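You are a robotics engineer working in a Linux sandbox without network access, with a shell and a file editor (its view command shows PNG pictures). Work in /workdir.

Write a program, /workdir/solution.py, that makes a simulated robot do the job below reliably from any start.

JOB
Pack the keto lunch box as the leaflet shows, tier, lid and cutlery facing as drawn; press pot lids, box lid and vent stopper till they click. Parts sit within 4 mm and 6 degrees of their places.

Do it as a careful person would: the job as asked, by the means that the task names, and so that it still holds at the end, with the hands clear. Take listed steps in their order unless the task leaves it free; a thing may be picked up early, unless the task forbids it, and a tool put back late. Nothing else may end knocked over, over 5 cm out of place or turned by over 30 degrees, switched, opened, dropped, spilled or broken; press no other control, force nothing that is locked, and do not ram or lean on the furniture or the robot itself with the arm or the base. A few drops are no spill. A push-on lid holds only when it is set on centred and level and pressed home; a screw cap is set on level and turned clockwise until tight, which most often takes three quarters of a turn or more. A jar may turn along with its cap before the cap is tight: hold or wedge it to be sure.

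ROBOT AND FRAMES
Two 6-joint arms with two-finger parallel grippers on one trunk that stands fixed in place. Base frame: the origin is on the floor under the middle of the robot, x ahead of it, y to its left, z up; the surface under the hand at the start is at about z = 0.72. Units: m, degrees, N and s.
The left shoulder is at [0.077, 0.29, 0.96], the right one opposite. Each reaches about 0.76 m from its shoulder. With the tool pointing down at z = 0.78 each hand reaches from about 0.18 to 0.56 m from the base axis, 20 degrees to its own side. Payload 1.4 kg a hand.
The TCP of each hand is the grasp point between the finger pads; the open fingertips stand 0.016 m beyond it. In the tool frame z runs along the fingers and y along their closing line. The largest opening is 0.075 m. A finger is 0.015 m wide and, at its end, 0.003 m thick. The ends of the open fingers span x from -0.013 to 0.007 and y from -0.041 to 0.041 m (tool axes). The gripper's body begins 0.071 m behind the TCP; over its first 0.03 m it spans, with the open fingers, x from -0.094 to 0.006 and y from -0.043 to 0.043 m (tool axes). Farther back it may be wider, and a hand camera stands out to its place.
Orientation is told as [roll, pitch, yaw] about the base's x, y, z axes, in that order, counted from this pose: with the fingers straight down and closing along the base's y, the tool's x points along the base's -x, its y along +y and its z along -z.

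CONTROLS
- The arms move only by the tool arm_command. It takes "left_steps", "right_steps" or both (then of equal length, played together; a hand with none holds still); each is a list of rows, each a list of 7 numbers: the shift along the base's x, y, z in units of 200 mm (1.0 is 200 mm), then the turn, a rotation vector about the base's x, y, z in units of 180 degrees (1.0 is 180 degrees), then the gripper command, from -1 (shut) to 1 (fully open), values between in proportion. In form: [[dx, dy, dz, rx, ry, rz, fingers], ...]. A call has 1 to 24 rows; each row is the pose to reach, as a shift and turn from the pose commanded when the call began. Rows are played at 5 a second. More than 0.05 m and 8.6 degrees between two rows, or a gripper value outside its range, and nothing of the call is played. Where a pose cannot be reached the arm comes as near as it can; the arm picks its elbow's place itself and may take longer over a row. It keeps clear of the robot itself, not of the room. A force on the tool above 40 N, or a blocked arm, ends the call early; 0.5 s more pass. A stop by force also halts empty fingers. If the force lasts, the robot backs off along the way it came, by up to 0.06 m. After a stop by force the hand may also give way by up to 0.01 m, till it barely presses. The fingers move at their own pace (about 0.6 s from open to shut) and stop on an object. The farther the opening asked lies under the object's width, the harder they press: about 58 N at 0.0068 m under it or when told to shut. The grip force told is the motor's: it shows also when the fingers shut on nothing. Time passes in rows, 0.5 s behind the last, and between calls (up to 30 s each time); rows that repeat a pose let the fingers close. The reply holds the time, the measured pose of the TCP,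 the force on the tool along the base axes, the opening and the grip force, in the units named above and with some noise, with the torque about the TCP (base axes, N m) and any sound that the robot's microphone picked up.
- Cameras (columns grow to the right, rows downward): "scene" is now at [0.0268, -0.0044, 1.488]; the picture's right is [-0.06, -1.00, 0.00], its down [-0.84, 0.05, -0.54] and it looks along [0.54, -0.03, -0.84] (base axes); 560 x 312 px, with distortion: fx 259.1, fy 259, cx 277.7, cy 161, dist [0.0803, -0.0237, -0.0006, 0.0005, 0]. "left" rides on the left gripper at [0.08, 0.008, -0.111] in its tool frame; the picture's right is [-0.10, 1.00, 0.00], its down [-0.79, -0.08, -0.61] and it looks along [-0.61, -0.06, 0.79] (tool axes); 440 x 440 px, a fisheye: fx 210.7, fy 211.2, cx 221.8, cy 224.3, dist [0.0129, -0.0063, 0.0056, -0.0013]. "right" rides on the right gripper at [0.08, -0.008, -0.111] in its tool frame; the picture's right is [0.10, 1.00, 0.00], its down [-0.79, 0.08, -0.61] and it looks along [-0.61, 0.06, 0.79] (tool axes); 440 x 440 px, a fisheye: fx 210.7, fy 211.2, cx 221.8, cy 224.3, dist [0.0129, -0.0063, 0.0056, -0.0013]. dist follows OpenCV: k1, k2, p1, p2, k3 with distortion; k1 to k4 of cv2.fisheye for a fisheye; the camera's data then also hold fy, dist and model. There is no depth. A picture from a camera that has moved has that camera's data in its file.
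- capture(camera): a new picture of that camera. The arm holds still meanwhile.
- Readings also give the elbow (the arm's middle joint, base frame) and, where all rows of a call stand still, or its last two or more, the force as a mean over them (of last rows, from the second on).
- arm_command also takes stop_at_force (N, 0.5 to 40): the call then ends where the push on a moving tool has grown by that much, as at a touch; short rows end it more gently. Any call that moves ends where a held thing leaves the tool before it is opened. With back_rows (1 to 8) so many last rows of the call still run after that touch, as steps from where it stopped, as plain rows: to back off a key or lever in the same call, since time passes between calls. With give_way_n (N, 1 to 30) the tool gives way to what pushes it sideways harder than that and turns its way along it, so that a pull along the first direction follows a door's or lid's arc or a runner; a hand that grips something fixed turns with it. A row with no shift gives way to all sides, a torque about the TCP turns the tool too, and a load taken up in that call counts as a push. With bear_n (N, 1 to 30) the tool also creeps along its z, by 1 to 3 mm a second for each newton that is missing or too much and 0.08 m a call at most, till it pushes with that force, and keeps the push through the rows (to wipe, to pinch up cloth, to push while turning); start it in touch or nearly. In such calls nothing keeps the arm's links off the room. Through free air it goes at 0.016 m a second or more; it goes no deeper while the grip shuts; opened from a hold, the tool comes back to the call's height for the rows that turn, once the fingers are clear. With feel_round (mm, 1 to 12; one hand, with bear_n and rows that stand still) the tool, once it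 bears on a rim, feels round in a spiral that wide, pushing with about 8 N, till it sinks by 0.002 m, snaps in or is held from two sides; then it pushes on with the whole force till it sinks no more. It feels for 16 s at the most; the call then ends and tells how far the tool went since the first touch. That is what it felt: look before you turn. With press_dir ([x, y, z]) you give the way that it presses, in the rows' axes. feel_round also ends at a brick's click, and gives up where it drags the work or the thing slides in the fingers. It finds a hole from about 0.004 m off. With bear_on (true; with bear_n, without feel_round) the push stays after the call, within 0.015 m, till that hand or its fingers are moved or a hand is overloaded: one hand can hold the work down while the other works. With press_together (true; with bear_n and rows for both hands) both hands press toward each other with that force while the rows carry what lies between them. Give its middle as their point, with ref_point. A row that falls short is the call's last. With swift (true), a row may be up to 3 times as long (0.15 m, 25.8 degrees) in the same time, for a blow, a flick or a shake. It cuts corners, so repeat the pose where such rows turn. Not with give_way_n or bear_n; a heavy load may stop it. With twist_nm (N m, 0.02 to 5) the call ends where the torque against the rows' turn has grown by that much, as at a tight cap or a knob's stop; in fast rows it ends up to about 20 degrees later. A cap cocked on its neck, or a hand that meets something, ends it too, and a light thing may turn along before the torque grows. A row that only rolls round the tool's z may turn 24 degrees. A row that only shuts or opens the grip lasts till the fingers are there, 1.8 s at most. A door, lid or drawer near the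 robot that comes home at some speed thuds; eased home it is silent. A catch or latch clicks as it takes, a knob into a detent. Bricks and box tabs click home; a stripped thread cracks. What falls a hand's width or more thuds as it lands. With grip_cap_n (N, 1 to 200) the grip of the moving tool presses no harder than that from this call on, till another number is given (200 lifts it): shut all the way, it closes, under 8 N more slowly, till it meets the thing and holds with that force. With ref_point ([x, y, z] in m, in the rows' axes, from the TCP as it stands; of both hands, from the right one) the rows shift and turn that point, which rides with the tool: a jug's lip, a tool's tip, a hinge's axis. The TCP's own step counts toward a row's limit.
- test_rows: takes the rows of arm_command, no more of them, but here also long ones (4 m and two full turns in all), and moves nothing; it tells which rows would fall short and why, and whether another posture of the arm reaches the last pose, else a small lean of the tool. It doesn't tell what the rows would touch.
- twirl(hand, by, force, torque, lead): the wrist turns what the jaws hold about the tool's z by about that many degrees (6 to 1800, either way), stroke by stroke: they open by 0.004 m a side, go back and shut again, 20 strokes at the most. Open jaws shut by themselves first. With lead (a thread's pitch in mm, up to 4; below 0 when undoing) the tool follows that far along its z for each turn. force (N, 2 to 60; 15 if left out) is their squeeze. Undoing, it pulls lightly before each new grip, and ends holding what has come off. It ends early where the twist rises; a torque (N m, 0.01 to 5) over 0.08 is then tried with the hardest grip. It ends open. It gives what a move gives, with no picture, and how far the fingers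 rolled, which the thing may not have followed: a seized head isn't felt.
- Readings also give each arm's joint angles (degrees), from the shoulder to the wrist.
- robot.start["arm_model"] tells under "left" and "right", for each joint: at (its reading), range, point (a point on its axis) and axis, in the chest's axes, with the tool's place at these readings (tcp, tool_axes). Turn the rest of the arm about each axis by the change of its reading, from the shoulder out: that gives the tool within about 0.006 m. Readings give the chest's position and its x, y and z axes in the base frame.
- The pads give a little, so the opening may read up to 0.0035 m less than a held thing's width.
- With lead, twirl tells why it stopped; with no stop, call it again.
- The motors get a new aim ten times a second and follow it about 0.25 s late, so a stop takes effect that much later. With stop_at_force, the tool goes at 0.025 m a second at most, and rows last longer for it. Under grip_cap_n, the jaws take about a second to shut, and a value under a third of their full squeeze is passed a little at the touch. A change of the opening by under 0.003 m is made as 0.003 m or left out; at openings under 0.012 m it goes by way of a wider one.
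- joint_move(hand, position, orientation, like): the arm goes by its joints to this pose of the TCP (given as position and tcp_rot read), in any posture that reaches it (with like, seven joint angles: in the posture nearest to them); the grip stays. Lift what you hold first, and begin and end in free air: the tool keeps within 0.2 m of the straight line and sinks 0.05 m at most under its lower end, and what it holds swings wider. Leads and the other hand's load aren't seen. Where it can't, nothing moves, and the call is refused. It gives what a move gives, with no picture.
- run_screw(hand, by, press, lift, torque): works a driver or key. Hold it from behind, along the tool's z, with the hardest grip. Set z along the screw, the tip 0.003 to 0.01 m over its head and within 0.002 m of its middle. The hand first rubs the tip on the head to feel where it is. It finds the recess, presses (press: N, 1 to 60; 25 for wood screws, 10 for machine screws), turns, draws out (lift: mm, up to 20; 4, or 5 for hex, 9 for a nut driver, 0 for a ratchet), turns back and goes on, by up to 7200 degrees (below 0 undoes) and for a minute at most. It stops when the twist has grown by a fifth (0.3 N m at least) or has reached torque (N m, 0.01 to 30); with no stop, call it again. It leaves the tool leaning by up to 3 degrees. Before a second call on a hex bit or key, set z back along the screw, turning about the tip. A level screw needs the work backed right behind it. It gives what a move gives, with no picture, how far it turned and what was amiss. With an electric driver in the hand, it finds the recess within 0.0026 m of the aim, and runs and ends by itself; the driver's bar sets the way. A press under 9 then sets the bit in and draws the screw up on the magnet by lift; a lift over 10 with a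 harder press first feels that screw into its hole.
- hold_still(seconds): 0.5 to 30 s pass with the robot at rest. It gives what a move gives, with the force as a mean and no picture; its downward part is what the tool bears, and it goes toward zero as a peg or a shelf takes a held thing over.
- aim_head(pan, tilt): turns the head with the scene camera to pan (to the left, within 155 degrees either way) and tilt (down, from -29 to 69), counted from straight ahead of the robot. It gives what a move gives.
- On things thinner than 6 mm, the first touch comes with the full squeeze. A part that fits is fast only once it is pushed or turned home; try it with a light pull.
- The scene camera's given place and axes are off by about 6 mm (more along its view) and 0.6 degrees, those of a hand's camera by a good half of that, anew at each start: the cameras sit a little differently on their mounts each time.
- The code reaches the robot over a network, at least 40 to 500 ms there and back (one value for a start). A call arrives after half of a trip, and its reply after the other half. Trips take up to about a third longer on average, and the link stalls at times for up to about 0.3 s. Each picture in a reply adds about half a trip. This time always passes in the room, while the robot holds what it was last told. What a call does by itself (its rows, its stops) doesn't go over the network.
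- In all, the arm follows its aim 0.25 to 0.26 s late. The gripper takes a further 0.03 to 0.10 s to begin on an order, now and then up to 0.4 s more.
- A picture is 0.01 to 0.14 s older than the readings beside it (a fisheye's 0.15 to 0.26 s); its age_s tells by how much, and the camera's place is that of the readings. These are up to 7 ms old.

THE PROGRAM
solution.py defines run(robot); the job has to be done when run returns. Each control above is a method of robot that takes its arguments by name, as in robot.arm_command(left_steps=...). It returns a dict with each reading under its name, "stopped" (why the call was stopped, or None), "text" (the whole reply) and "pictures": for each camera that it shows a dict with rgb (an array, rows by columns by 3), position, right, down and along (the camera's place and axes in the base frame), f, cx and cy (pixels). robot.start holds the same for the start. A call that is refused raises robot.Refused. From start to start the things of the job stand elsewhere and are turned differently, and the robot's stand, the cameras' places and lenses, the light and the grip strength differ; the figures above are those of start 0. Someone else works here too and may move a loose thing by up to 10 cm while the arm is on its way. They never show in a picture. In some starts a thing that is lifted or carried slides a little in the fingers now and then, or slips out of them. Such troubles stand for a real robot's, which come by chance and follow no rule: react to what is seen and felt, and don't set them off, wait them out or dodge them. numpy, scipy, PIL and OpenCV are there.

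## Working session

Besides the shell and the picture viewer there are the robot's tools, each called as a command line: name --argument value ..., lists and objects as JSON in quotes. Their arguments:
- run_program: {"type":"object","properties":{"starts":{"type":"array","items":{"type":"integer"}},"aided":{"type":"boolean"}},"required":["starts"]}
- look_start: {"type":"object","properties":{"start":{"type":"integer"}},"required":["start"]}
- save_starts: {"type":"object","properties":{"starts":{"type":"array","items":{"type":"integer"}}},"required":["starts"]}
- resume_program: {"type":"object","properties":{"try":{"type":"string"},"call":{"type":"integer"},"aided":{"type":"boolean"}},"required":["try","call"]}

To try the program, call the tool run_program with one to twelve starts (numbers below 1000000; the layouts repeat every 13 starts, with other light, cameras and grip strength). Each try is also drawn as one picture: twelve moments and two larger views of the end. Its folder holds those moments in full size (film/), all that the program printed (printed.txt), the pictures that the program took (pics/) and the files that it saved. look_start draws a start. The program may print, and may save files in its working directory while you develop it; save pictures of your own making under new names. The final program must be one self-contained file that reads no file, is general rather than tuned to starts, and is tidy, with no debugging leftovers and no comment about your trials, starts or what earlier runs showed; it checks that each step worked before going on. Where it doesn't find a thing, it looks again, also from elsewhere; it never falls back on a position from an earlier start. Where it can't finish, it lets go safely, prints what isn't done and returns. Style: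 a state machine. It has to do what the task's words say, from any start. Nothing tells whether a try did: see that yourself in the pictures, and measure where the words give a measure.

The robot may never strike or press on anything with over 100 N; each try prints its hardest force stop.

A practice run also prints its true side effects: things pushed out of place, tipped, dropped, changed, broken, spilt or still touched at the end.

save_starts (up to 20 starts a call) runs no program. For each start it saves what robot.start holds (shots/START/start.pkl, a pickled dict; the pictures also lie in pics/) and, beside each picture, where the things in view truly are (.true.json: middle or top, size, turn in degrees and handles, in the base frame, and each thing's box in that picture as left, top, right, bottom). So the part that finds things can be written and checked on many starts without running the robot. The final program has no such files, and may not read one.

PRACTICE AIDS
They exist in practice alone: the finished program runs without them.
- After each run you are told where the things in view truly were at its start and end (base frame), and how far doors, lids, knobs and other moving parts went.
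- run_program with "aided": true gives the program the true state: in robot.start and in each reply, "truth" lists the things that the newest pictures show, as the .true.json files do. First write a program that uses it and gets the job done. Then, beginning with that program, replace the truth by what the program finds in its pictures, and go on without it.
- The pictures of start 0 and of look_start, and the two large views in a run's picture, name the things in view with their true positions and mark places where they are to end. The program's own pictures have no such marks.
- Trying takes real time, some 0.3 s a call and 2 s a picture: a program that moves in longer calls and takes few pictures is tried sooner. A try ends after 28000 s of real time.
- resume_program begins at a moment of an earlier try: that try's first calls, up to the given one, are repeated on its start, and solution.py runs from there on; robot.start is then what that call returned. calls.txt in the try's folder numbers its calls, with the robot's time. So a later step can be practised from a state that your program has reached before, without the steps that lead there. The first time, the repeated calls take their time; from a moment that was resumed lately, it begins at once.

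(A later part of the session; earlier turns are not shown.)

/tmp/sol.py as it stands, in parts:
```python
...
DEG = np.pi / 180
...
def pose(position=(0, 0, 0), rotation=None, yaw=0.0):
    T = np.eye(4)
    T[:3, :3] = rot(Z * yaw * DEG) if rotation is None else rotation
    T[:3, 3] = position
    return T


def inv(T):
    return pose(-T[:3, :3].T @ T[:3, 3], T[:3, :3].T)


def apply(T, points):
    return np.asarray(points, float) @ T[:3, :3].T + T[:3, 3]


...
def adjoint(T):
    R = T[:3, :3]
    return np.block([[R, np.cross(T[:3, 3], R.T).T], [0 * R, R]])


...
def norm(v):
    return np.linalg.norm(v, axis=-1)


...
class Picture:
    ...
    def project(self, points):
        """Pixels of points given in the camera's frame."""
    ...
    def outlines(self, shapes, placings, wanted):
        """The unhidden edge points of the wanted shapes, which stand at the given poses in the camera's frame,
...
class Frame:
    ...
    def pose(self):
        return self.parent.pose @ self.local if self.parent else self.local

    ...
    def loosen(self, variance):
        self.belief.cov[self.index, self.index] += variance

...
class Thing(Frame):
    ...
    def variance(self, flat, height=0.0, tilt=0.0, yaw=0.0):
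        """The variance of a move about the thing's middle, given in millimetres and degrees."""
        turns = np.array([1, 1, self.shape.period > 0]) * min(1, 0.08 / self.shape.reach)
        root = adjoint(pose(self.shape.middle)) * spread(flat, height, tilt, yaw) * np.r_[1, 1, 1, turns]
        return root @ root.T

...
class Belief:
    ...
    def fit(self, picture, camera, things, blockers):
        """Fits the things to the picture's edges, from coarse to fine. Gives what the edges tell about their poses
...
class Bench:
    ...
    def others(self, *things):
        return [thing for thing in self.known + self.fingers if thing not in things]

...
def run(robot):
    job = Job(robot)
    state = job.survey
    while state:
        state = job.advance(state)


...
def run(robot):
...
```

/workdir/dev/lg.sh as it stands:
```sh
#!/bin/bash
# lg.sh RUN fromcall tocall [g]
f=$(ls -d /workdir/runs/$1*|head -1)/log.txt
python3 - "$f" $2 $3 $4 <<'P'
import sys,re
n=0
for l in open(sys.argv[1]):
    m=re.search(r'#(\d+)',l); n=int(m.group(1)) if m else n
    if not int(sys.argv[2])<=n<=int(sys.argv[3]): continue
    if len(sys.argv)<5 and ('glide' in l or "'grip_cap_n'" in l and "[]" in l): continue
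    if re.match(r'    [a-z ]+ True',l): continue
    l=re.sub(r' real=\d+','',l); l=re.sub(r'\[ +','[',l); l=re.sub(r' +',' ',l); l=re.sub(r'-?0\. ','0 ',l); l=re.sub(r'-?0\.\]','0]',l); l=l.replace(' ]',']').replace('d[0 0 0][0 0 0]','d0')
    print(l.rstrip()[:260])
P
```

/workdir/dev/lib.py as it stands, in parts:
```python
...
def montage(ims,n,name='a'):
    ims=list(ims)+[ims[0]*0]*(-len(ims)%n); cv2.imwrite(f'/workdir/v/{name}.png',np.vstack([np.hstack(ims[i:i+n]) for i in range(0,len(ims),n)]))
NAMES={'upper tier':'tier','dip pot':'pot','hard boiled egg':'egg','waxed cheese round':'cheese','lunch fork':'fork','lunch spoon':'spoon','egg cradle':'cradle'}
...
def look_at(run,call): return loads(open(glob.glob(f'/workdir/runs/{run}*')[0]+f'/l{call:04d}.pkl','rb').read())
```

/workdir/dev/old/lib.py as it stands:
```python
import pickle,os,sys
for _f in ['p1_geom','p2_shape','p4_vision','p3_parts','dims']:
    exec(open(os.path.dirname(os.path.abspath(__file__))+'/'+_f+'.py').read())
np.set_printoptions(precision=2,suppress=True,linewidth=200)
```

```bash
cd /workdir/dev && cat > rel.py <<'E'
from lib import *
# rel.py RUN calls : free 6-dof fit of each thing in one picture; shift from the belief (base axes) and belief-truth
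def free_fit(b,t,s=3):
    V=t.variance(s,s,1.5,1.5); t.loosen(V); f=b.belief.fit(b.picture,b.camera,[t],b.others(t)); t.loosen(-V)
    if not f or not t.seen: return None
    P=t.variance(10,10,5,5)+np.eye(6)*1e-12; C=np.linalg.inv(np.linalg.inv(P)+f.weight); d=C@f.pull
    A=adjoint(pose(-t.shape.middle)); R=t.pose[:3,:3]; d=A@d; C=A@C@A.T
    return R@d[:3],R@d[3:],np.sqrt(np.diag(R@C[:3,:3]@R.T))
if __name__=='__main__':
  for c in sys.argv[2:]:
    J,state,truth=look_at(sys.argv[1],int(c)); b=J.bench; print(c,state,'cam',b.camera.position*1e3)
    for t in b.known:
        if not (t.packed or t is J.thing): continue
        r=free_fit(b,t)
        if r is None: continue
        m=apply(t.pose,Z*t.shape.high[2]/2); tr=[u for u in truth if NAMES.get(u['name'],u['name'])==t.name]
        e=(m+r[0]-min(tr,key=lambda u:norm(m-u['centre']))['centre'])*1e3 if tr else ''
        print('   %-9s n%3d m%.2f shift'%(t.name,t.shown,t.match),(r[0]*1e3).round(1),(r[1]/DEG).round(1),'sd',(r[2]*1e3).round(1),'fit-truth',np.round(e,1) if tr else '')
E
python3 rel.py 021_start14 79 81 84 87 92 94 96
```

```text
79 carry cam [ 494.46 -333.94  937.44]
   box       n106 m0.37 shift [0.1 0.4 1. ] [ 0.4  0.2 -0.3] sd [0.7 0.7 1.1] fit-truth 
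   cradle    n 96 m0.62 shift [-0.1  0.2  0.3] [ 0.3  0.5 -0.1] sd [1.4 0.7 1.5] fit-truth [30.7  6.7  1.1]
   ice pack  n 52 m0.84 shift [1.6 3.3 2. ] [-1.1  0.7  1.4] sd [0.4 0.5 1. ] fit-truth [32.9  9.1  2. ]
81 carry cam [ 235.82 -444.2   948.58]
   box       n161 m0.74 shift [ 0.1 -2.1 -0. ] [-0.1  0.1  0.1] sd [0.5 0.6 1. ] fit-truth 
   cradle    n 92 m0.56 shift [ 0.3 -1.1  0.3] [-0.4  0.  -0.3] sd [0.9 0.7 1.6] fit-truth [31.   5.5  1. ]
   ice pack  n 46 m0.90 shift [-3.1  0.1  1.2] [-0.  -0.8 -0.2] sd [0.5 0.5 1. ] fit-truth [31.6  6.1  1.4]
84 align cam [ 233.9  -446.1   865.95]
   box       n110 m0.89 shift [ 0.1 -0.2  0.1] [-1.  -0.1  0. ] sd [0.4 0.6 0.7] fit-truth 
   cradle    n 62 m0.57 shift [ 0.6  0.3 -1.2] [-0.5 -0.1 -0.2] sd [1.  0.7 1.1] fit-truth [31.4  7.1 -0.6]
   ice pack  n 27 m0.79 shift [-1.4  0.2  0.8] [ 0.8 -0.3 -0.3] sd [5.8 1.8 5.3] fit-truth [33.7  6.2 -0.7]
87 lower cam [ 234.88 -441.84  856.18]
   box       n110 m0.89 shift [0.2 0.4 0.2] [-0.1 -0.2  0. ] sd [0.4 0.6 0.6] fit-truth 
   cradle    n 49 m0.51 shift [ 0.7  0.4 -0.9] [1.  0.8 0.4] sd [1.2 1.  1.4] fit-truth [31.7  7.2 -0.5]
   ice pack  n 25 m0.77 shift [-1.9  0.3  1. ] [ 0.6 -0.3 -0.1] sd [5.9 1.9 5.2] fit-truth [33.7  6.5 -0.4]
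92 check cam [ 230.87 -440.08  943.22]
   box       n154 m0.76 shift [-0.3 -1.2  1.6] [0.3 0.2 0.1] sd [0.5 0.5 0.8] fit-truth 
   cradle    n 85 m0.56 shift [-0.  -0.4  0.9] [ 0.5 -0.1 -0.2] sd [0.9 0.7 1.5] fit-truth [31.1  6.4  1.3]
   ice pack  n 73 m0.80 shift [-0.1 -0.1 -3.7] [ 0.6  0.8 -0.3] sd [2.5 0.5 1.8] fit-truth [34.9  6.6 -1.4]
94 check cam [ 311.79 -390.02  954.46]
   box       n 87 m0.90 shift [ 0.4 -0.8  1.1] [ 0.5 -0.1 -0.2] sd [0.5 0.5 0.7] fit-truth 
   cradle    n142 m0.88 shift [ 0.7 -0.   1.1] [-0.4  0.8 -0.1] sd [0.5 0.5 0.9] fit-truth [31.1  7.3  1.5]
   ice pack  n 49 m0.81 shift [-1.6 -3.3 -0.8] [ 0.  -2.4  0.4] sd [1.  0.7 2.4] fit-truth [31.4  3.9 -0. ]
96 check cam [ 269.65 -493.33  950.8 ]
   box       n121 m0.91 shift [ 0.1 -0.2  1. ] [-0.   0.   0.2] sd [0.5 0.5 0.9] fit-truth 
   cradle    n 85 m0.58 shift [ 0.4  1.1 -0.8] [ 0.7 -0.3  0.2] sd [0.7 1.  1.5] fit-truth [31.   8.  -0.2]
   ice pack  n 78 m0.59 shift [-0.6  1.6 -0.2] [-0.9  0.4  0.4] sd [0.6 0.6 1.7] fit-truth [31.8  7.4  1.2]
```

```bash
cd /workdir/dev && cat > zz.py <<'E'
from lib import *
# zz.py RUN:CALL:u:v:half ... raw zoom with believed outline (small dots)
ims=[]
for a in sys.argv[1:]:
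    run,c,*r=a.split(':'); J,state,truth=look_at(run,int(c)); b=J.bench; t=J.thing; T=b.known
    rim=b.picture.outlines([x.shape for x in T+b.fingers],[inv(b.camera.pose)@x.pose for x in T+b.fingers],range(len(T)))
    if len(r)==3: u,v,h=map(int,r)
    else: h=int(r[0]); u,v=b.picture.project(apply(inv(b.camera.pose)@t.pose,t.shape.middle)).astype(int).clip(h,439-h)
    s=400/(2*h); im=255*(b.picture.rgb/255*1.15).clip(0,1)**.8
    im=cv2.resize(im[v-h:v+h,u-h:u+h,::-1].astype(np.uint8),(400,400),interpolation=cv2.INTER_CUBIC)
    for p in rim.pixel: cv2.circle(im,tuple(int(x*16) for x in (p-[u-h,v-h]+.5)*s-.5),14,(0,255,0),-1,cv2.LINE_AA,4)
    cv2.putText(im,f'{run[-2:]} {c} {state}',(5,20),0,.6,(255,255,255)); ims.append(im)
montage(ims,min(3,len(ims)))
E
python3 zz.py 021_start14:{70:60,72:90,76:240:130:60,79:240:130:60,94:90,96:90}
```

```text
(no output)
```

View /workdir/v/a.png

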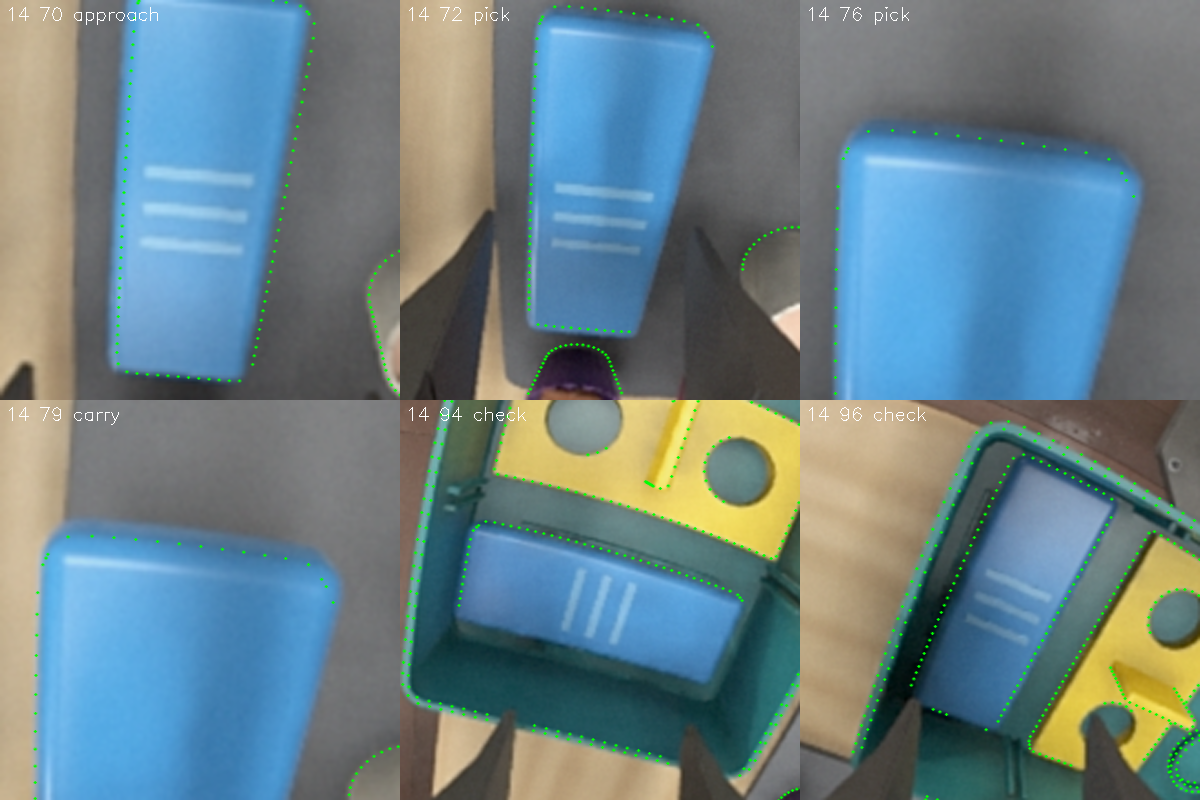

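```bash
cd /workdir && dev/lg.sh 021_start19 300 326 | cut -c1-220;  dev/lg.sh 021_start22 295 313 | cut -c1-220; cd dev; python3 zz.py 021_start19:{309:70,311:70,313:70,321:50,323:50,325:50} 2>&1 | tail -1
```

```text
 look #301 cam[-0.1 0 -0.1] | box 93 0.58 d[-0.2 -0.1 0][0 0 0] | pot lid 45 0.83 d0 | off[-1.9 -2.8 58.][-0.9 -0.1 0.8] lift 58.4 Fz -1.1 w 48.4
align 9 pot lid #302 t=962
 look #306 cam[0.1 -0.9 0] | box 88 0.58 d[-0.1 0 0][0 0 0] | pot lid 44 0.67 d0 | off[0.3 -1.7 9.7][-0.4 0 0.1] lift 9.9 Fz 0.0 w 48.4
 look #308 cam[-0.3 0.8 -0.3] | box 86 0.58 d0 | pot lid 44 0.69 d0 | off[-0.4 0.6 10.6][0.2 0.1 0.2] lift 10.7 Fz 0.2 w 48.2
lower 9 pot lid #308 t=985
 look #310 cam[-0.4 -0.5 0] | box 84 0.54 d0 | pot lid 45 0.69 d0 | off[-0.3 0.4 1.2][0.1 0.1 0] lift 1.2 Fz -0.3 w 48.2
press 9 pot lid #310 t=992
 press #311 10 N miss [1.3 1.5 0.4][0.2 -0.2 0.3] F [-0.6, 0.9, 9.8]
 look #312 cam[0.7 1.2 0.5] | box 84 0.53 d0 | pot lid 45 0.70 d0 | off[0.3 -0.7 0.2][-0.2 -0.1 -0.2] lift 0.2 Fz 9.8 w 48.2
 press #313 18 N miss [1.7 0.4 1.][0 -0.5 0.3] F [-0.9, 1.1, 17.2]
 look #314 cam[0.7 0.4 0.4] | box 84 0.53 d0 | pot lid 29 0.87 d[1.9 -0.4 0.1][1.4 6.7 0] | off[2. -1.5 -0.4][1. 6.8 -0.3] lift 2.5 Fz 17.2 w 48.2
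 #315 {} ['heard: snap'] w 0.0478 g 29.7 F [-2.1, -0.4, 20.5]
 press #315 25 N miss [2.8 1. 3.6][-0.9 -0.5 0.6] F [-2.1, -0.4, 20.5]
 look #316 cam[1.5 -0.6 0.6] | box 83 0.63 d[0 -0.5 -0.2][-0.3 -0.4 0.1] | pot lid 32 0.86 d0 | off[1.6 -0.9 -2.1][0 1.3 -0.9] lift -1.5 Fz 20.5 w 47.8
release 9 pot lid #316 t=1012
check 9 pot lid #320 t=1022
 look #321 cam[-0.2 -1.2 -0.4] | box 92 0.63 d[-0.2 0 -0.1][0 0.2 0] | pot lid 55 0.91 d[-0.3 -3.2 0.7][1. 10 0] | off[0.5 -1.3 0.7][1.1 10 -0.8] lift 5.0 Fz -2.4 w 55.8
 look #323 cam[0 -0.6 -0.4] | box 153 0.89 d[-0.1 0.2 0.1][0.1 0 0] | pot lid 58 0.90 d[-0.8 0.1 0.7][-2.3 1.2 0] | off[-0.2 -1.3 1.6][-1.2 11.2 -0.6] lift 6.3 Fz -0.4 w 55.8
 look #325 cam[0 -0.6 -0.3] | box 87 0.91 d[-0.1 0.2 0.2][0.1 0.1 0] | pot lid 58 0.88 d[0 -0.1 -0.7][0.5 -0.4 0] | off[-0.4 -1.4 0.8][-0.7 10.7 -0.6] lift 5.4 Fz -0.3 w 55.8
next_step 9 pot lid #325 t=1033
plan 9 pot lid #325 t=1033
 grasp right lean 6 yaw -8 -> 6 [369.2 -302. 776.5] [370.3 -298.9 776.]
approach 9 pot lid #325 t=1033
 look #295 cam[-0.4 -1.1 0.2] | box 87 0.29 d[-0.1 0 0][0 0 0] | pot lid 43 0.73 d0 | off[1.2 -0.9 10][-0.1 -0.3 -0.3] lift 10.1 Fz -0.9 w 47.7
lower 9 pot lid #295 t=910
 look #297 cam[-1. -0.4 -0.2] | box 84 0.29 d[-0.4 0.1 -0.4][-0.1 0.3 -0.1] | pot lid 44 0.70 d0 | off[0 -0.4 1.9][0.2 -0.2 0.1] lift 2.1 Fz 0.0 w 47.7
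press 9 pot lid #297 t=916
 press #298 10 N miss [2.3 1.1 0.3][0.3 -0.4 -0.2] F [0.8, 1.0, 9.3]
 look #299 cam[0.9 0.4 0.6] | box 84 0.30 d[0.2 0.2 0][0 0 0] | pot lid 42 0.74 d0 | off[0.9 -1.5 0.3][-0.3 -0.4 0.3] lift 0.5 Fz 9.3 w 47.7
 press #300 18 N miss [3. 0 1.2][0.3 -0.7 -0.2] F [2.2, 0.6, 17.5]
 look #301 cam[1. -0.2 0.4] | box 84 0.30 d[0 0.1 -0.2][0.1 0 0] | pot lid 39 0.71 d0 | off[0.8 -2.2 -0.7][-0.6 -0.4 0.2] lift -0.4 Fz 17.5 w 47.7
 #302 {} ['heard: snap'] w 0.0477 g 27.7 F [3.2, 0.9, 21.6]
 press #302 25 N miss [5.4 -0.8 3.6][0.1 -1.2 -0.2] F [3.2, 0.9, 21.6]
 look #303 cam[1.7 -0.4 0.7] | box 84 0.30 d[-0.2 -0.1 -0.2][0 0 0] | pot lid 35 0.69 d0 | off[0.7 -3.8 -2.7][-1. -0.4 0.1] lift -2.2 Fz 21.6 w 47.7
release 9 pot lid #303 t=936
check 9 pot lid #307 t=946
 look #308 cam[-0.8 -1.2 -0.2] | box 91 0.30 d[0.1 -0.2 0.2][0.5 -0.1 0.2] | pot lid 48 0.91 d[4.3 -4. -1.5][0 6.8 -0.2] | off[1.9 -2.3 -1.5][0 6.8 0.3] lift 1.4 Fz -3.3 w 55.7
 look #310 cam[-0.4 -0.8 -0.2] | box 125 0.88 d[0 -0.2 0.2][-0.3 -0.2 -0.1] | pot lid 55 0.91 d[-0.9 0.2 1.8][-3.3 1.7 0.1] | off[1.2 -2.1 0.3][-3.3 8.6 0.6] lift 4.2 Fz 1.1 w 55.7
 look #312 cam[0.1 -0.1 -0.2] | box 87 0.92 d[0 0.2 0.6][0 -0.2 0] | pot lid 58 0.91 d[-0.5 -0.3 0.1][0.5 0 0] | off[0.8 -2.4 0.5][-2.9 8.6 0.6] lift 4.3 Fz 0.2 w 55.7
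next_step 9 pot lid #312 t=958
plan 9 pot lid #312 t=958
 grasp right lean -15 yaw -115 -> -114 [366.8 -303.3 775.5] [369. -300.3 775.7]
approach 9 pot lid #312 t=958
FileNotFoundError: [Errno 2] No such file or directory: '/workdir/runs/021_start19/l0309.pkl'
```

```bash
cd /workdir/dev; python3 zz.py 021_start19:{310:70,314:70,316:70,321:55,323:55,325:55} 021_start22:{308:55,310:55,312:55} 2>&1 | tail -1; python3 - <<'E'
from lib import *
for r,cs in(('021_start19',(310,312,314,316,321,325)),('021_start22',(297,299,301,303,308,312))):
  for c in cs:
    J,s,tr=look_at(r,c); print(r,c,[(t['centre'],t['tilt'],t['foot_top_z']) for t in tr if t['name']=='dip pot' and t['centre'][0]>.34])
E
```

```text
021_start19 310 [([0.37, -0.295, 0.744], 0, [0.724, 0.764])]
021_start19 312 [([0.37, -0.295, 0.744], 0, [0.724, 0.764])]
021_start19 314 [([0.37, -0.296, 0.744], 0, [0.724, 0.764])]
021_start19 316 [([0.37, -0.295, 0.744], 0, [0.724, 0.764])]
021_start19 321 [([0.369, -0.295, 0.744], 0, [0.724, 0.764])]
021_start19 325 [([0.369, -0.295, 0.744], 0, [0.724, 0.764])]
021_start22 297 [([0.364, -0.297, 0.744], 0, [0.724, 0.764])]
021_start22 299 [([0.363, -0.297, 0.744], 0, [0.724, 0.764])]
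021_start22 301 [([0.363, -0.298, 0.744], 0, [0.724, 0.764])]
021_start22 303 [([0.362, -0.298, 0.744], 0, [0.724, 0.764])]
021_start22 308 [([0.362, -0.297, 0.744], 0, [0.724, 0.764])]
021_start22 312 [([0.362, -0.297, 0.744], 0, [0.724, 0.764])]
```

View /workdir/v/a.png

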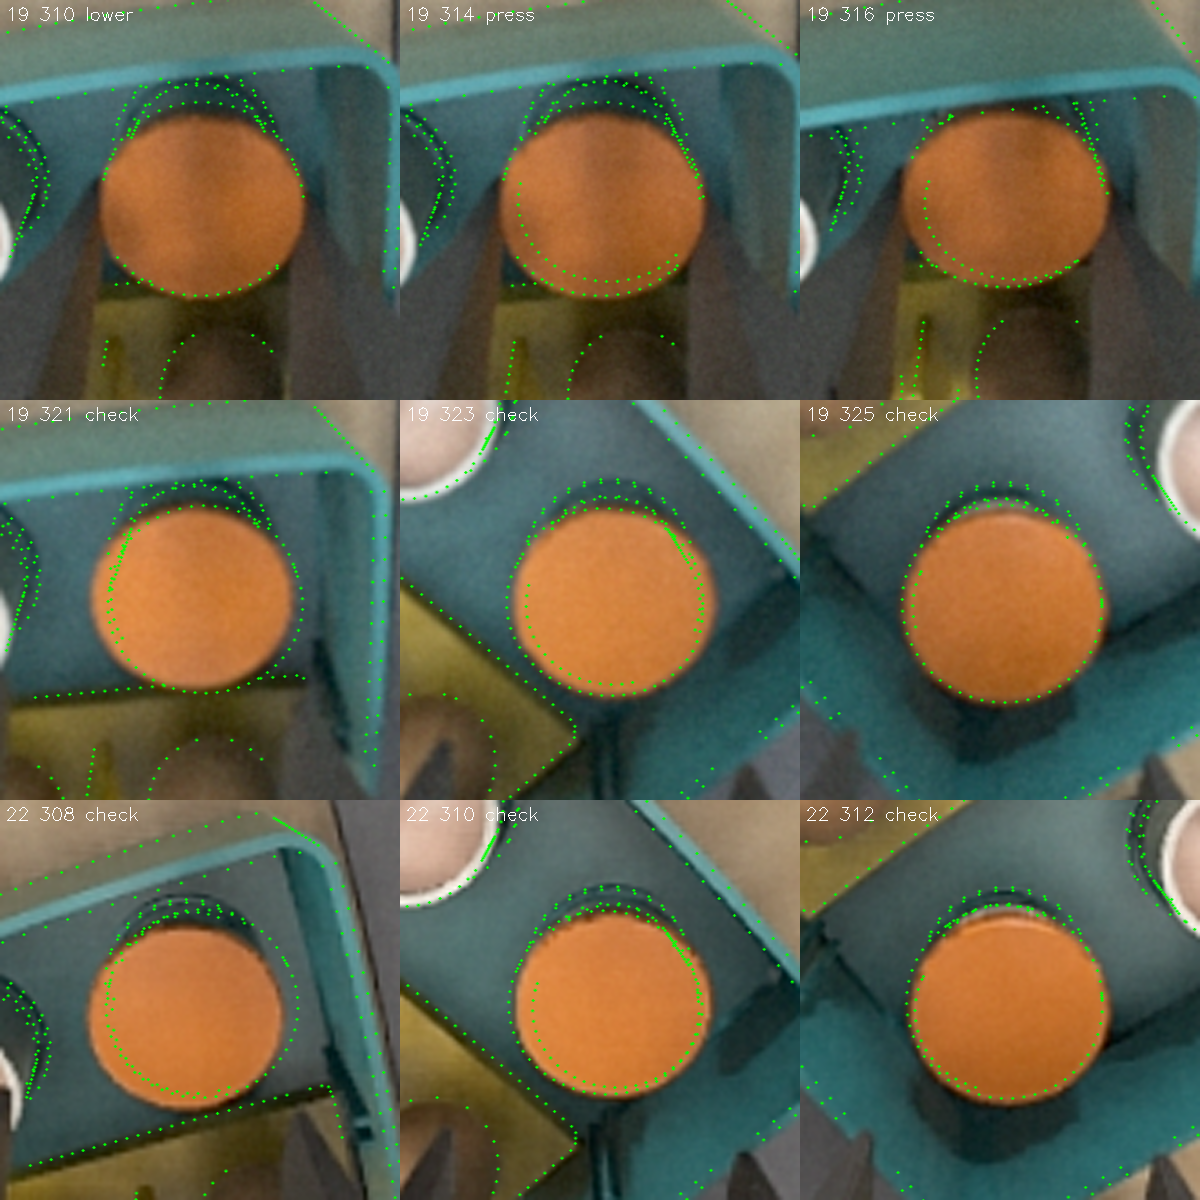

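```bash
cd /workdir && wc -l src/*.py && ls dev
```

```text
   97 src/10_geom.py
  184 src/20_shape.py
   76 src/30_parts.py
  144 src/40_picture.py
  202 src/50_belief.py
  261 src/60_arm.py
   49 src/65_steps.py
  156 src/70_eyes.py
  401 src/80_job.py
 1570 total
D1.pkl
D2.pkl
ba.py
ba2.pkl
ba3.py
build.sh
cmp.py
crop.py
ex_dither.py
ex_geo.py
ex_press.py
ex_probe.py
ex_side.py
hook.py
leaf.npy
lg.sh
lib.py
mk.py
mkparts.py
mkviews.py
mock.py
old
opt.py
ov.py
parts_t.txt
probe.pkl
raw.py
rel.py
sm.py
t1.py
t10.py
t11.py
t12.py
t13.py
t14.py
t15.py
t16.py
t17.py
t2.py
t20.py
t21.py
t22.py
t23.py
t24.py
t3.py
t4.py
t5.py
t6.py
t7.py
t8.py
t9.py
views.pkl
zoom.py
zz.py
```

```bash
cd /workdir && cat src/10_geom.py src/20_shape.py src/30_parts.py
```

```text
"""Packs the keto lunch box.

Every part is a model whose edges are fitted to the pictures. One Kalman filter holds the parts' poses and the
errors of the arms and cameras. A state machine takes the parts in the leaflet's order, and checks each step.
"""
import re
from types import SimpleNamespace

import cv2
import numpy as np
from scipy.linalg import block_diag
from scipy.spatial import ConvexHull
from scipy.spatial.transform import Rotation

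MM = 0.001
DEG = np.pi / 180
X, Y, Z = np.eye(3)
TABLE = 0.72


# ---------------------------------------------------------------- poses

def rot(vector):
    """Rotation matrix of a rotation vector."""
    return cv2.Rodrigues(np.asarray(vector, float))[0]


def rotvec(matrix):
    return Rotation.from_matrix(matrix[:3, :3]).as_rotvec()


def pose(position=(0, 0, 0), rotation=None, yaw=0.0):
    T = np.eye(4)
    T[:3, :3] = rot(Z * yaw * DEG) if rotation is None else rotation
    T[:3, 3] = position
    return T


def inv(T):
    return pose(-T[:3, :3].T @ T[:3, 3], T[:3, :3].T)


def apply(T, points):
    return np.asarray(points, float) @ T[:3, :3].T + T[:3, 3]


def twist(d):
    """The pose of a small shift d[:3] and turn d[3:]."""
    return pose(d[:3], rot(d[3:]))


def untwist(T):
    return np.r_[T[:3, 3], rotvec(T)]


def adjoint(T):
    R = T[:3, :3]
    return np.block([[R, np.cross(T[:3, 3], R.T).T], [0 * R, R]])


def shifted(T, shift):
    return pose(T[:3, 3] + shift, T[:3, :3])


def yaw_of(T):
    return np.arctan2(T[1, 0], T[0, 0]) / DEG


def tilt_of(T):
    return np.arccos(np.clip(T[2, 2], -1, 1)) / DEG


def wrap(angle, period=360):
    return (angle + period / 2) % period - period / 2


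def norm(v):
    return np.linalg.norm(v, axis=-1)


def unit(v):
    return v / (norm(v)[..., None] + 1e-12)


def dot(a, b):
    return (a * b).sum(-1)


def tool(yaw, lean=0.0, roll=0.0):
    """Tool axes with the fingers down, their tips leaning by `lean` toward the heading `yaw`."""
    turn = Rotation.from_euler("xyz", [roll, -lean, yaw], degrees=True).as_matrix()
    return turn @ np.diag([-1.0, 1.0, -1.0])


def spread(flat, height=0.0, tilt=0.0, yaw=0.0):
    """Standard deviations of a pose, from millimetres and degrees."""
    return np.array([flat * MM, flat * MM, height * MM, tilt * DEG, tilt * DEG, yaw * DEG])
# ---------------------------------------------------------------- shapes

COLOURS = dict(  # hue, saturation and its spread, brightness beside that of the table
    teal=(179, 0.60, 0.13, 0.60), yellow=(53, 0.66, 0.12, 1.25), lime=(73, 0.57, 0.10, 0.90),
    orange=(26, 0.66, 0.08, 1.25), red=(0, 0.74, 0.08, 1.00), blue=(205, 0.54, 0.10, 1.20),
    egg=(28, 0.47, 0.05, 0.95), wood=(37, 0.34, 0.05, 0.95), white=(32, 0.11, 0.06, 1.10),
    grey=(0, 0.00, 0.06, 0.52), black=(0, 0.00, 0.06, 0.30), purple=(295, 0.45, 0.13, 0.48),
    pink=(349, 0.50, 0.09, 0.75), ochre=(47, 0.62, 0.14, 0.62))
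COLOURS = {name: np.array([np.cos(hue * DEG), np.sin(hue * DEG), saturation, width, np.log(180 * brightness)])
           for name, (hue, saturation, width, brightness) in COLOURS.items()}


def tones(rgb, colour):
    """By how many spreads pixels differ from a colour in saturation, hue and brightness."""
    (r, g, b), (cos, sin, saturation, width, usual) = np.moveaxis(rgb, -1, 0), np.moveaxis(colour, -1, 0)
    top = rgb.max(-1) + 8
    u, v = (r - (g + b) / 2) / top, 0.866 * (g - b) / top
    return np.stack([(u * cos + v * sin - saturation) / width, (v * cos - u * sin) / 0.06,
                     (np.log(top) - usual) / 0.3], -1)


class Shape:
    """A thing's edges, for fitting it to pictures, and its convex solids. It is built in millimetres."""

    def __init__(self, colour, step=5, period=180):
        self.colour = self.paint = COLOURS[colour]
        self.step, self.period = step, period  # the period is the turn after which it looks the same; 0 if round
        self.edges = np.zeros((0, 19))  # point, tangent, the two faces' normals, radius, inner, colour
        self.rounds = np.zeros((0, 4))  # radius, height and normal of a turned surface
        self.solids = []
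        self.corners = np.zeros((0, 3))

    def painted(self, colour):
        self.paint = COLOURS[colour]
        return self

    def add(self, points, tangent, first, second, radius=0.0, inner=False):
        columns = points * MM, tangent, first, second, [radius * MM, inner], self.paint
        self.edges = np.vstack([self.edges, np.hstack([v + np.zeros((len(points), 1)) for v in columns])])
        return self

    def steps(self, length):
        count = max(1, int(round(length / self.step)))
        return (np.arange(count) + 0.5) / count

    def line(self, a, b, first, second, **kind):
        a, b = np.array(a, float), np.array(b, float)
        return self.add(a + self.steps(norm(b - a))[:, None] * (b - a), unit(b - a), first, second, **kind)

    def solid(self, points):
        points = np.asarray(points, float) * MM
        planes = np.unique(ConvexHull(points).equations.round(6), axis=0)
        middle = (points.min(0) + points.max(0)) / 2
        self.solids.append((planes, middle, norm(points - middle).max()))
        self.corners = np.vstack([self.corners, points])
        self.low, self.high = self.corners.min(0), self.corners.max(0)
        self.middle, self.reach = (self.low + self.high) / 2, norm(self.high - self.low) / 2
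        self.small = self.reach < 0.07
        return self

    def outline(self, sx, sy, corner):
        """Points and outward normals round a rectangle with rounded corners."""
        points, normals = [], []
        for k in range(4):
            out, along = rot(Z * k * np.pi / 2).T[:2]
            a, b = ((sx, sy) if k % 2 == 0 else (sy, sx)) / np.array(2.0) - corner
            for t in self.steps(2 * b) if b > 0.5 else ():
                points.append(out * (a + corner) + along * b * (2 * t - 1))
                normals.append(out)
            for t in self.steps(corner * np.pi / 2) * np.pi / 2 if corner > 1 else ():
                normals.append(out * np.cos(t) + along * np.sin(t))
                points.append(out * a + along * b + corner * normals[-1])
        return np.array(points), np.array(normals)

    def loop(self, sx, sy, corner, z, at=(0, 0), up=1, out=1, radius=0.0, slope=0.0, **kind):
        """The edge between a level face (looking up or down) and a wall (looking out or in)."""
        points, normals = self.outline(sx, sy, corner)
        wall = unit(out * normals + slope * Z)
        points = points + [*at, z] - radius * (wall + up * Z)
        return self.add(points, np.cross(Z, normals), up * Z, wall, radius, **kind)

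    def ring(self, r, z, **kind):
        return self.loop(2 * r, 2 * r, r, z, **kind)

    def posts(self, sx, sy, corner, z0, z1, at=(0, 0), **kind):
        for i in (-1, 1):
            for j in (-1, 1):
                foot = at[0] + i * (sx / 2 - corner), at[1] + j * (sy / 2 - corner)
                self.line([*foot, z0], [*foot, z1], i * X, j * Y, radius=corner, **kind)
        return self

    def slab(self, sx, sy, z0, z1, at=(0, 0), cut=0.0):
        plan = [(i * (sx / 2 - a), j * (sy / 2 - b)) for i in (-1, 1) for j in (-1, 1) for a, b in ((0, cut), (cut, 0))]
        return self.solid([(at[0] + x, at[1] + y, z) for x, y in plan for z in (z0, z1)])

    def block(self, sx, sy, z0, z1, at=(0, 0), corner=0.0, bevel=0.0, foot=True, inner=False):
        self.loop(sx, sy, corner, z1, at, radius=bevel, inner=inner)
        if foot:
            self.loop(sx, sy, corner, z0, at, up=-1, radius=bevel, inner=inner)
        if not inner:
            self.posts(sx, sy, corner, z0 + bevel, z1 - bevel, at)
        return self.slab(sx, sy, z0, z1, at, cut=0.6 * corner)

    def collar(self, bore, r, z0, z1, at, **kind):
        for out, size in (-1, bore), (1, r):
            self.ring(size, z1, at=at, out=out, **kind).ring(size, z0, at=at, out=out, up=-1, **kind)
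        return self

    def plate(self, half, z0, z1):
        """A flat piece whose outline is the given line and its mirror image."""
        for side in (-1, 1):
            for (x0, y0), (x1, y1) in zip(half, half[1:]):
                wall = unit(np.array([y0 - y1, side * (x1 - x0), 0]))
                for z, up in (z0, -Z), (z1, Z):
                    self.line([x0, side * y0, z], [x1, side * y1, z], up, wall)
        return self.solid([(x, side * y, z) for x, y in half for side in (-1, 1) for z in (z0, z1)])

    def tub(self, sx, sy, corner, wall, z0, floor, z1, bevel):
        self.loop(sx, sy, corner, z1, radius=bevel).loop(sx, sy, corner, z0, up=-1, radius=bevel)
        self.posts(sx, sy, corner, z0, z1)
        for side in (-1, 1):
            self.slab(wall, sy - corner, z0, z1, (side * (sx - wall) / 2, 0))
            self.slab(sx - corner, wall, z0, z1, (0, side * (sy - wall) / 2))
        return self.slab(sx, sy, z0, floor, cut=0.6 * corner)

    def turned(self, profile):
        """A surface of revolution through the (radius, height) pairs, from the foot up."""
        profile = np.array(profile, float)
        for a, b in zip(profile, profile[1:]):
            normal = unit(np.array([b[1] - a[1], a[0] - b[0]]))
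            rows = [np.r_[(a + t * (b - a)) * MM, normal] for t in self.steps(norm(b - a))]
            self.rounds = np.vstack([self.rounds, rows])
        rough = profile[::max(1, len(profile) // 6)].tolist() + profile[-1:].tolist()
        angles = np.arange(12) * np.pi / 6
        return self.solid([(r * np.cos(t), r * np.sin(t), z) for r, z in rough for t in angles])

    def cone(self, r0, r1, z0, z1, bevel=0.0):
        slope = (r0 - r1) / (z1 - z0)
        self.ring(r1, z1, slope=slope, radius=bevel).ring(r0, z0, up=-1, slope=slope, radius=bevel)
        return self.turned([(r0, z0 + bevel), (r1, z1 - bevel)])

    def contour(self, eye):
        """Points and tangents of all edges, the way out of the thing at each (or to the lit side, at an inner
        edge), its colour, whether it is an inner edge, and whether it shows from `eye`."""
        E = self.edges
        point, tangent, first, second, radius = E[:, :3], E[:, 3:6], E[:, 6:9], E[:, 9:12], E[:, 12:13]
        view = eye - point
        view -= dot(view, tangent)[:, None] * tangent
        faces = np.c_[dot(view, first), dot(view, second)] > radius
        rim = faces[:, 0] != faces[:, 1]
        across = np.cross(tangent, unit(view))
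        across *= np.sign(dot(across, first + second))[:, None]
        out = np.where(rim[:, None], unit(across + view * radius / dot(view, view)[:, None]), unit(first + second))
        inner = E[:, 13] > 0
        across *= np.where(inner & (first[:, 2] * dot(across, second) > 0), -1, 1)[:, None]
        found = [(point + radius * out, tangent, across, E[:, 14:], inner, rim | (faces.all(1) & inner))]
        r, z, nr, nz = self.rounds.T
        cosine = (nr * r + nz * (z - eye[2])) / (nr * np.hypot(*eye[:2]) + 1e-12)
        for side in (-1, 1) if len(r) else ():
            angle = np.arctan2(eye[1], eye[0]) + side * np.arccos(np.clip(cosine, -1, 1))
            c, s = np.cos(angle), np.sin(angle)
            point, normal = np.c_[r * c, r * s, z], np.c_[nr * c, nr * s, nz]
            found.append((point, unit(np.cross(normal, eye - point)), normal, np.tile(self.colour, (len(r), 1)),
                          r < 0, abs(cosine) < 1))
        return [np.concatenate(column) for column in zip(*found)]

    def hides(self, eye, points, margin=0.0):
        """Which of the points lie behind this shape, grown by `margin`."""
        hidden = np.zeros(len(points), bool)
        rays = points - eye
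        lengths = dot(rays, rays)
        for planes, middle, reach in self.solids:
            nearest = np.clip(rays @ (middle - eye) / lengths, 0, 1)[:, None] * rays + eye - middle
            near = np.flatnonzero((dot(nearest, nearest) < (reach + max(0, 2 * margin)) ** 2) & ~hidden)
            if len(near):
                rate = rays[near] @ planes[:, :3].T
                when = (margin - planes[:, 3] - planes[:, :3] @ eye) / np.where(abs(rate) < 1e-12, 1e-12, rate)
                enter = np.where(rate <= -1e-12, when, 0).max(1)
                hidden[near] = enter < np.where(rate > -1e-12, when, 1).min(1).clip(max=1)
        return hidden

    def gap(self, points):
        """How far the nearest of the points stays off this shape, or a little less."""
        return min((points @ planes[:, :3].T + planes[:, 3]).max(1).min() for planes, _, _ in self.solids)
# ---------------------------------------------------------------- the parts

def finger_shape(side):
    shape = Shape("black", 3)
    inner = np.array([(4.9, -1, 13.3), (-7.4, -1.1, 8.4), (-37.6, 0.9, -22.6), (-50, 2, -35)]) * [1, side, 1]
    outer = np.array([(7.3, 1.6, 14), (6.8, 6.7, -12.6), (7.1, 14.6, -32.6), (7.2, 21.3, -48.6)]) * [1, side, 1]
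    for i in range(3):
        shape.line(inner[i], inner[i + 1], -side * Y, unit(Z - X))
        shape.line(outer[i], outer[i + 1], X, unit(side * Y + 0.4 * Z))
    shape.line(inner[0], outer[0], X, Z)
    knuckle = [(-27, 0, -12.6), (-27, side * 4, -12.6), (7, 0, -12.6), outer[1]]
    shape.solid([inner[0], inner[1], outer[0]] + knuckle)
    return shape.solid(knuckle + [outer[3]] + [(x, side * y, -70) for x in (7, -80) for y in (2, 23)])


def box_shape():
    shape = Shape("teal", period=360).tub(245.5, 155.5, 10.5, 3, 0, 4, 71.6, 0.9)
    shape.loop(239.4, 150, 7.3, 71.6, out=-1, inner=True)
    for side in (-1, 1):
        shape.collar(20.5, 24.5, 4, 9, (-80.2, 35.6 * side), inner=True)
    shape.painted("white")
    for side in (-1, 1):
        shape.line([-31, -78, 35.1 + 10.5 * side], [31, -78, 35.1 + 10.5 * side], -Y, Y + 1e-3 * side * Z)
    return shape


def tier_shape():
    shape = Shape("white", period=360).tub(246, 156, 10.7, 3, 5.6, 8.7, 48, 0.9)
    for x, colour in (-78, "purple"), (0, "pink"), (78, "yellow"):
        shape.painted(colour).collar(20, 24.8, 8.7, 12.5, (x, 0))
    return shape


def lid_shape():
    shape = Shape("teal", period=360).block(246, 155.8, 6, 8.6, corner=11, bevel=0.7)
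    shape.block(58.6, 12, 8.6, 27.4, inner=True).collar(6.6, 10.7, 8.6, 15.1, (96, 0), inner=True)
    shape.slab(20, 20, 8.6, 15.1, (96, 0), cut=6)
    for y in (-46, 46):
        for side in (-1, 1):
            shape.block(2.3, 13.2, 8.6, 20, (69 * side, y), inner=True)
            for x in (-52, 8):
                shape.block(5.3, 2.8, 8.6, 22, (x, y + 8.3 * side), inner=True)
    return shape


def cradle_shape():
    shape = Shape("yellow", 4).block(66, 136, 0, 12, bevel=0.5).block(39, 5, 12, 48, bevel=0.5, foot=False)
    return shape.ring(16.4, 12, at=(0, -36), out=-1).ring(16.4, 12, at=(0, 36), out=-1)


def egg_shape():
    t = np.linspace(0.25, np.pi, 30)
    return Shape("egg", 3, 0).turned(np.c_[21.5 * np.sin(t), 24.4 - np.cos(t) * np.where(t < np.pi / 2, 23.6, 31.2)])


def cutlery_shape(colour, head, z0, z1):
    return Shape(colour, 3, 360).plate([(-64.4, 0), (-64.4, 5.2), (21, 5.2)], 1, 7.4).plate(head, z0, z1)


def cup_shape(colour):
    return Shape(colour, 3, 0).cone(18, 26, 0, 28, 0.9)


BOWL = np.linspace(0.4, np.pi, 16)
SHAPES = {
    "box": box_shape(), "lid": lid_shape(), "tier": tier_shape(), "cradle": cradle_shape(),
    "ice pack": Shape("blue", 4).block(50, 135, 0, 18, corner=6, bevel=5),
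    "divider": Shape("lime", 4).block(148, 3, 0, 54, bevel=1.4).block(34, 3, 54, 60, bevel=1.4, foot=False),
    "fork": cutlery_shape("lime", [(19, 5), (32, 12.2), (65, 10.8)], 4.5, 4.5 + 0.5),
    "spoon": cutlery_shape("orange", np.c_[42.7 - 22.4 * np.cos(BOWL), 14.5 * np.sin(BOWL)], 6.6, 6.6 + 0.5),
    "pot": Shape("white", 3, 0).cone(19.9, 22, 0, 40, 0.2),
    "pot lid": Shape("orange", 3, 0).cone(24.6, 24.6, 0, 10, 0.5),
    "egg": egg_shape(),
    "cheese": Shape("red", 3, 0).cone(22, 22, 0, 18.2, 3.6).ring(22, 15, slope=-30).turned([(22, 15), (19, 18)]),
    "olive cup": cup_shape("pink"), "almond cup": cup_shape("purple"), "blueberry cup": cup_shape("ochre"),
    "stopper": Shape("yellow", 2, 0).cone(10.7, 10.7, 6.8, 17.2, 0.8).slab(10, 10, 0, 6.8, cut=3)}
```

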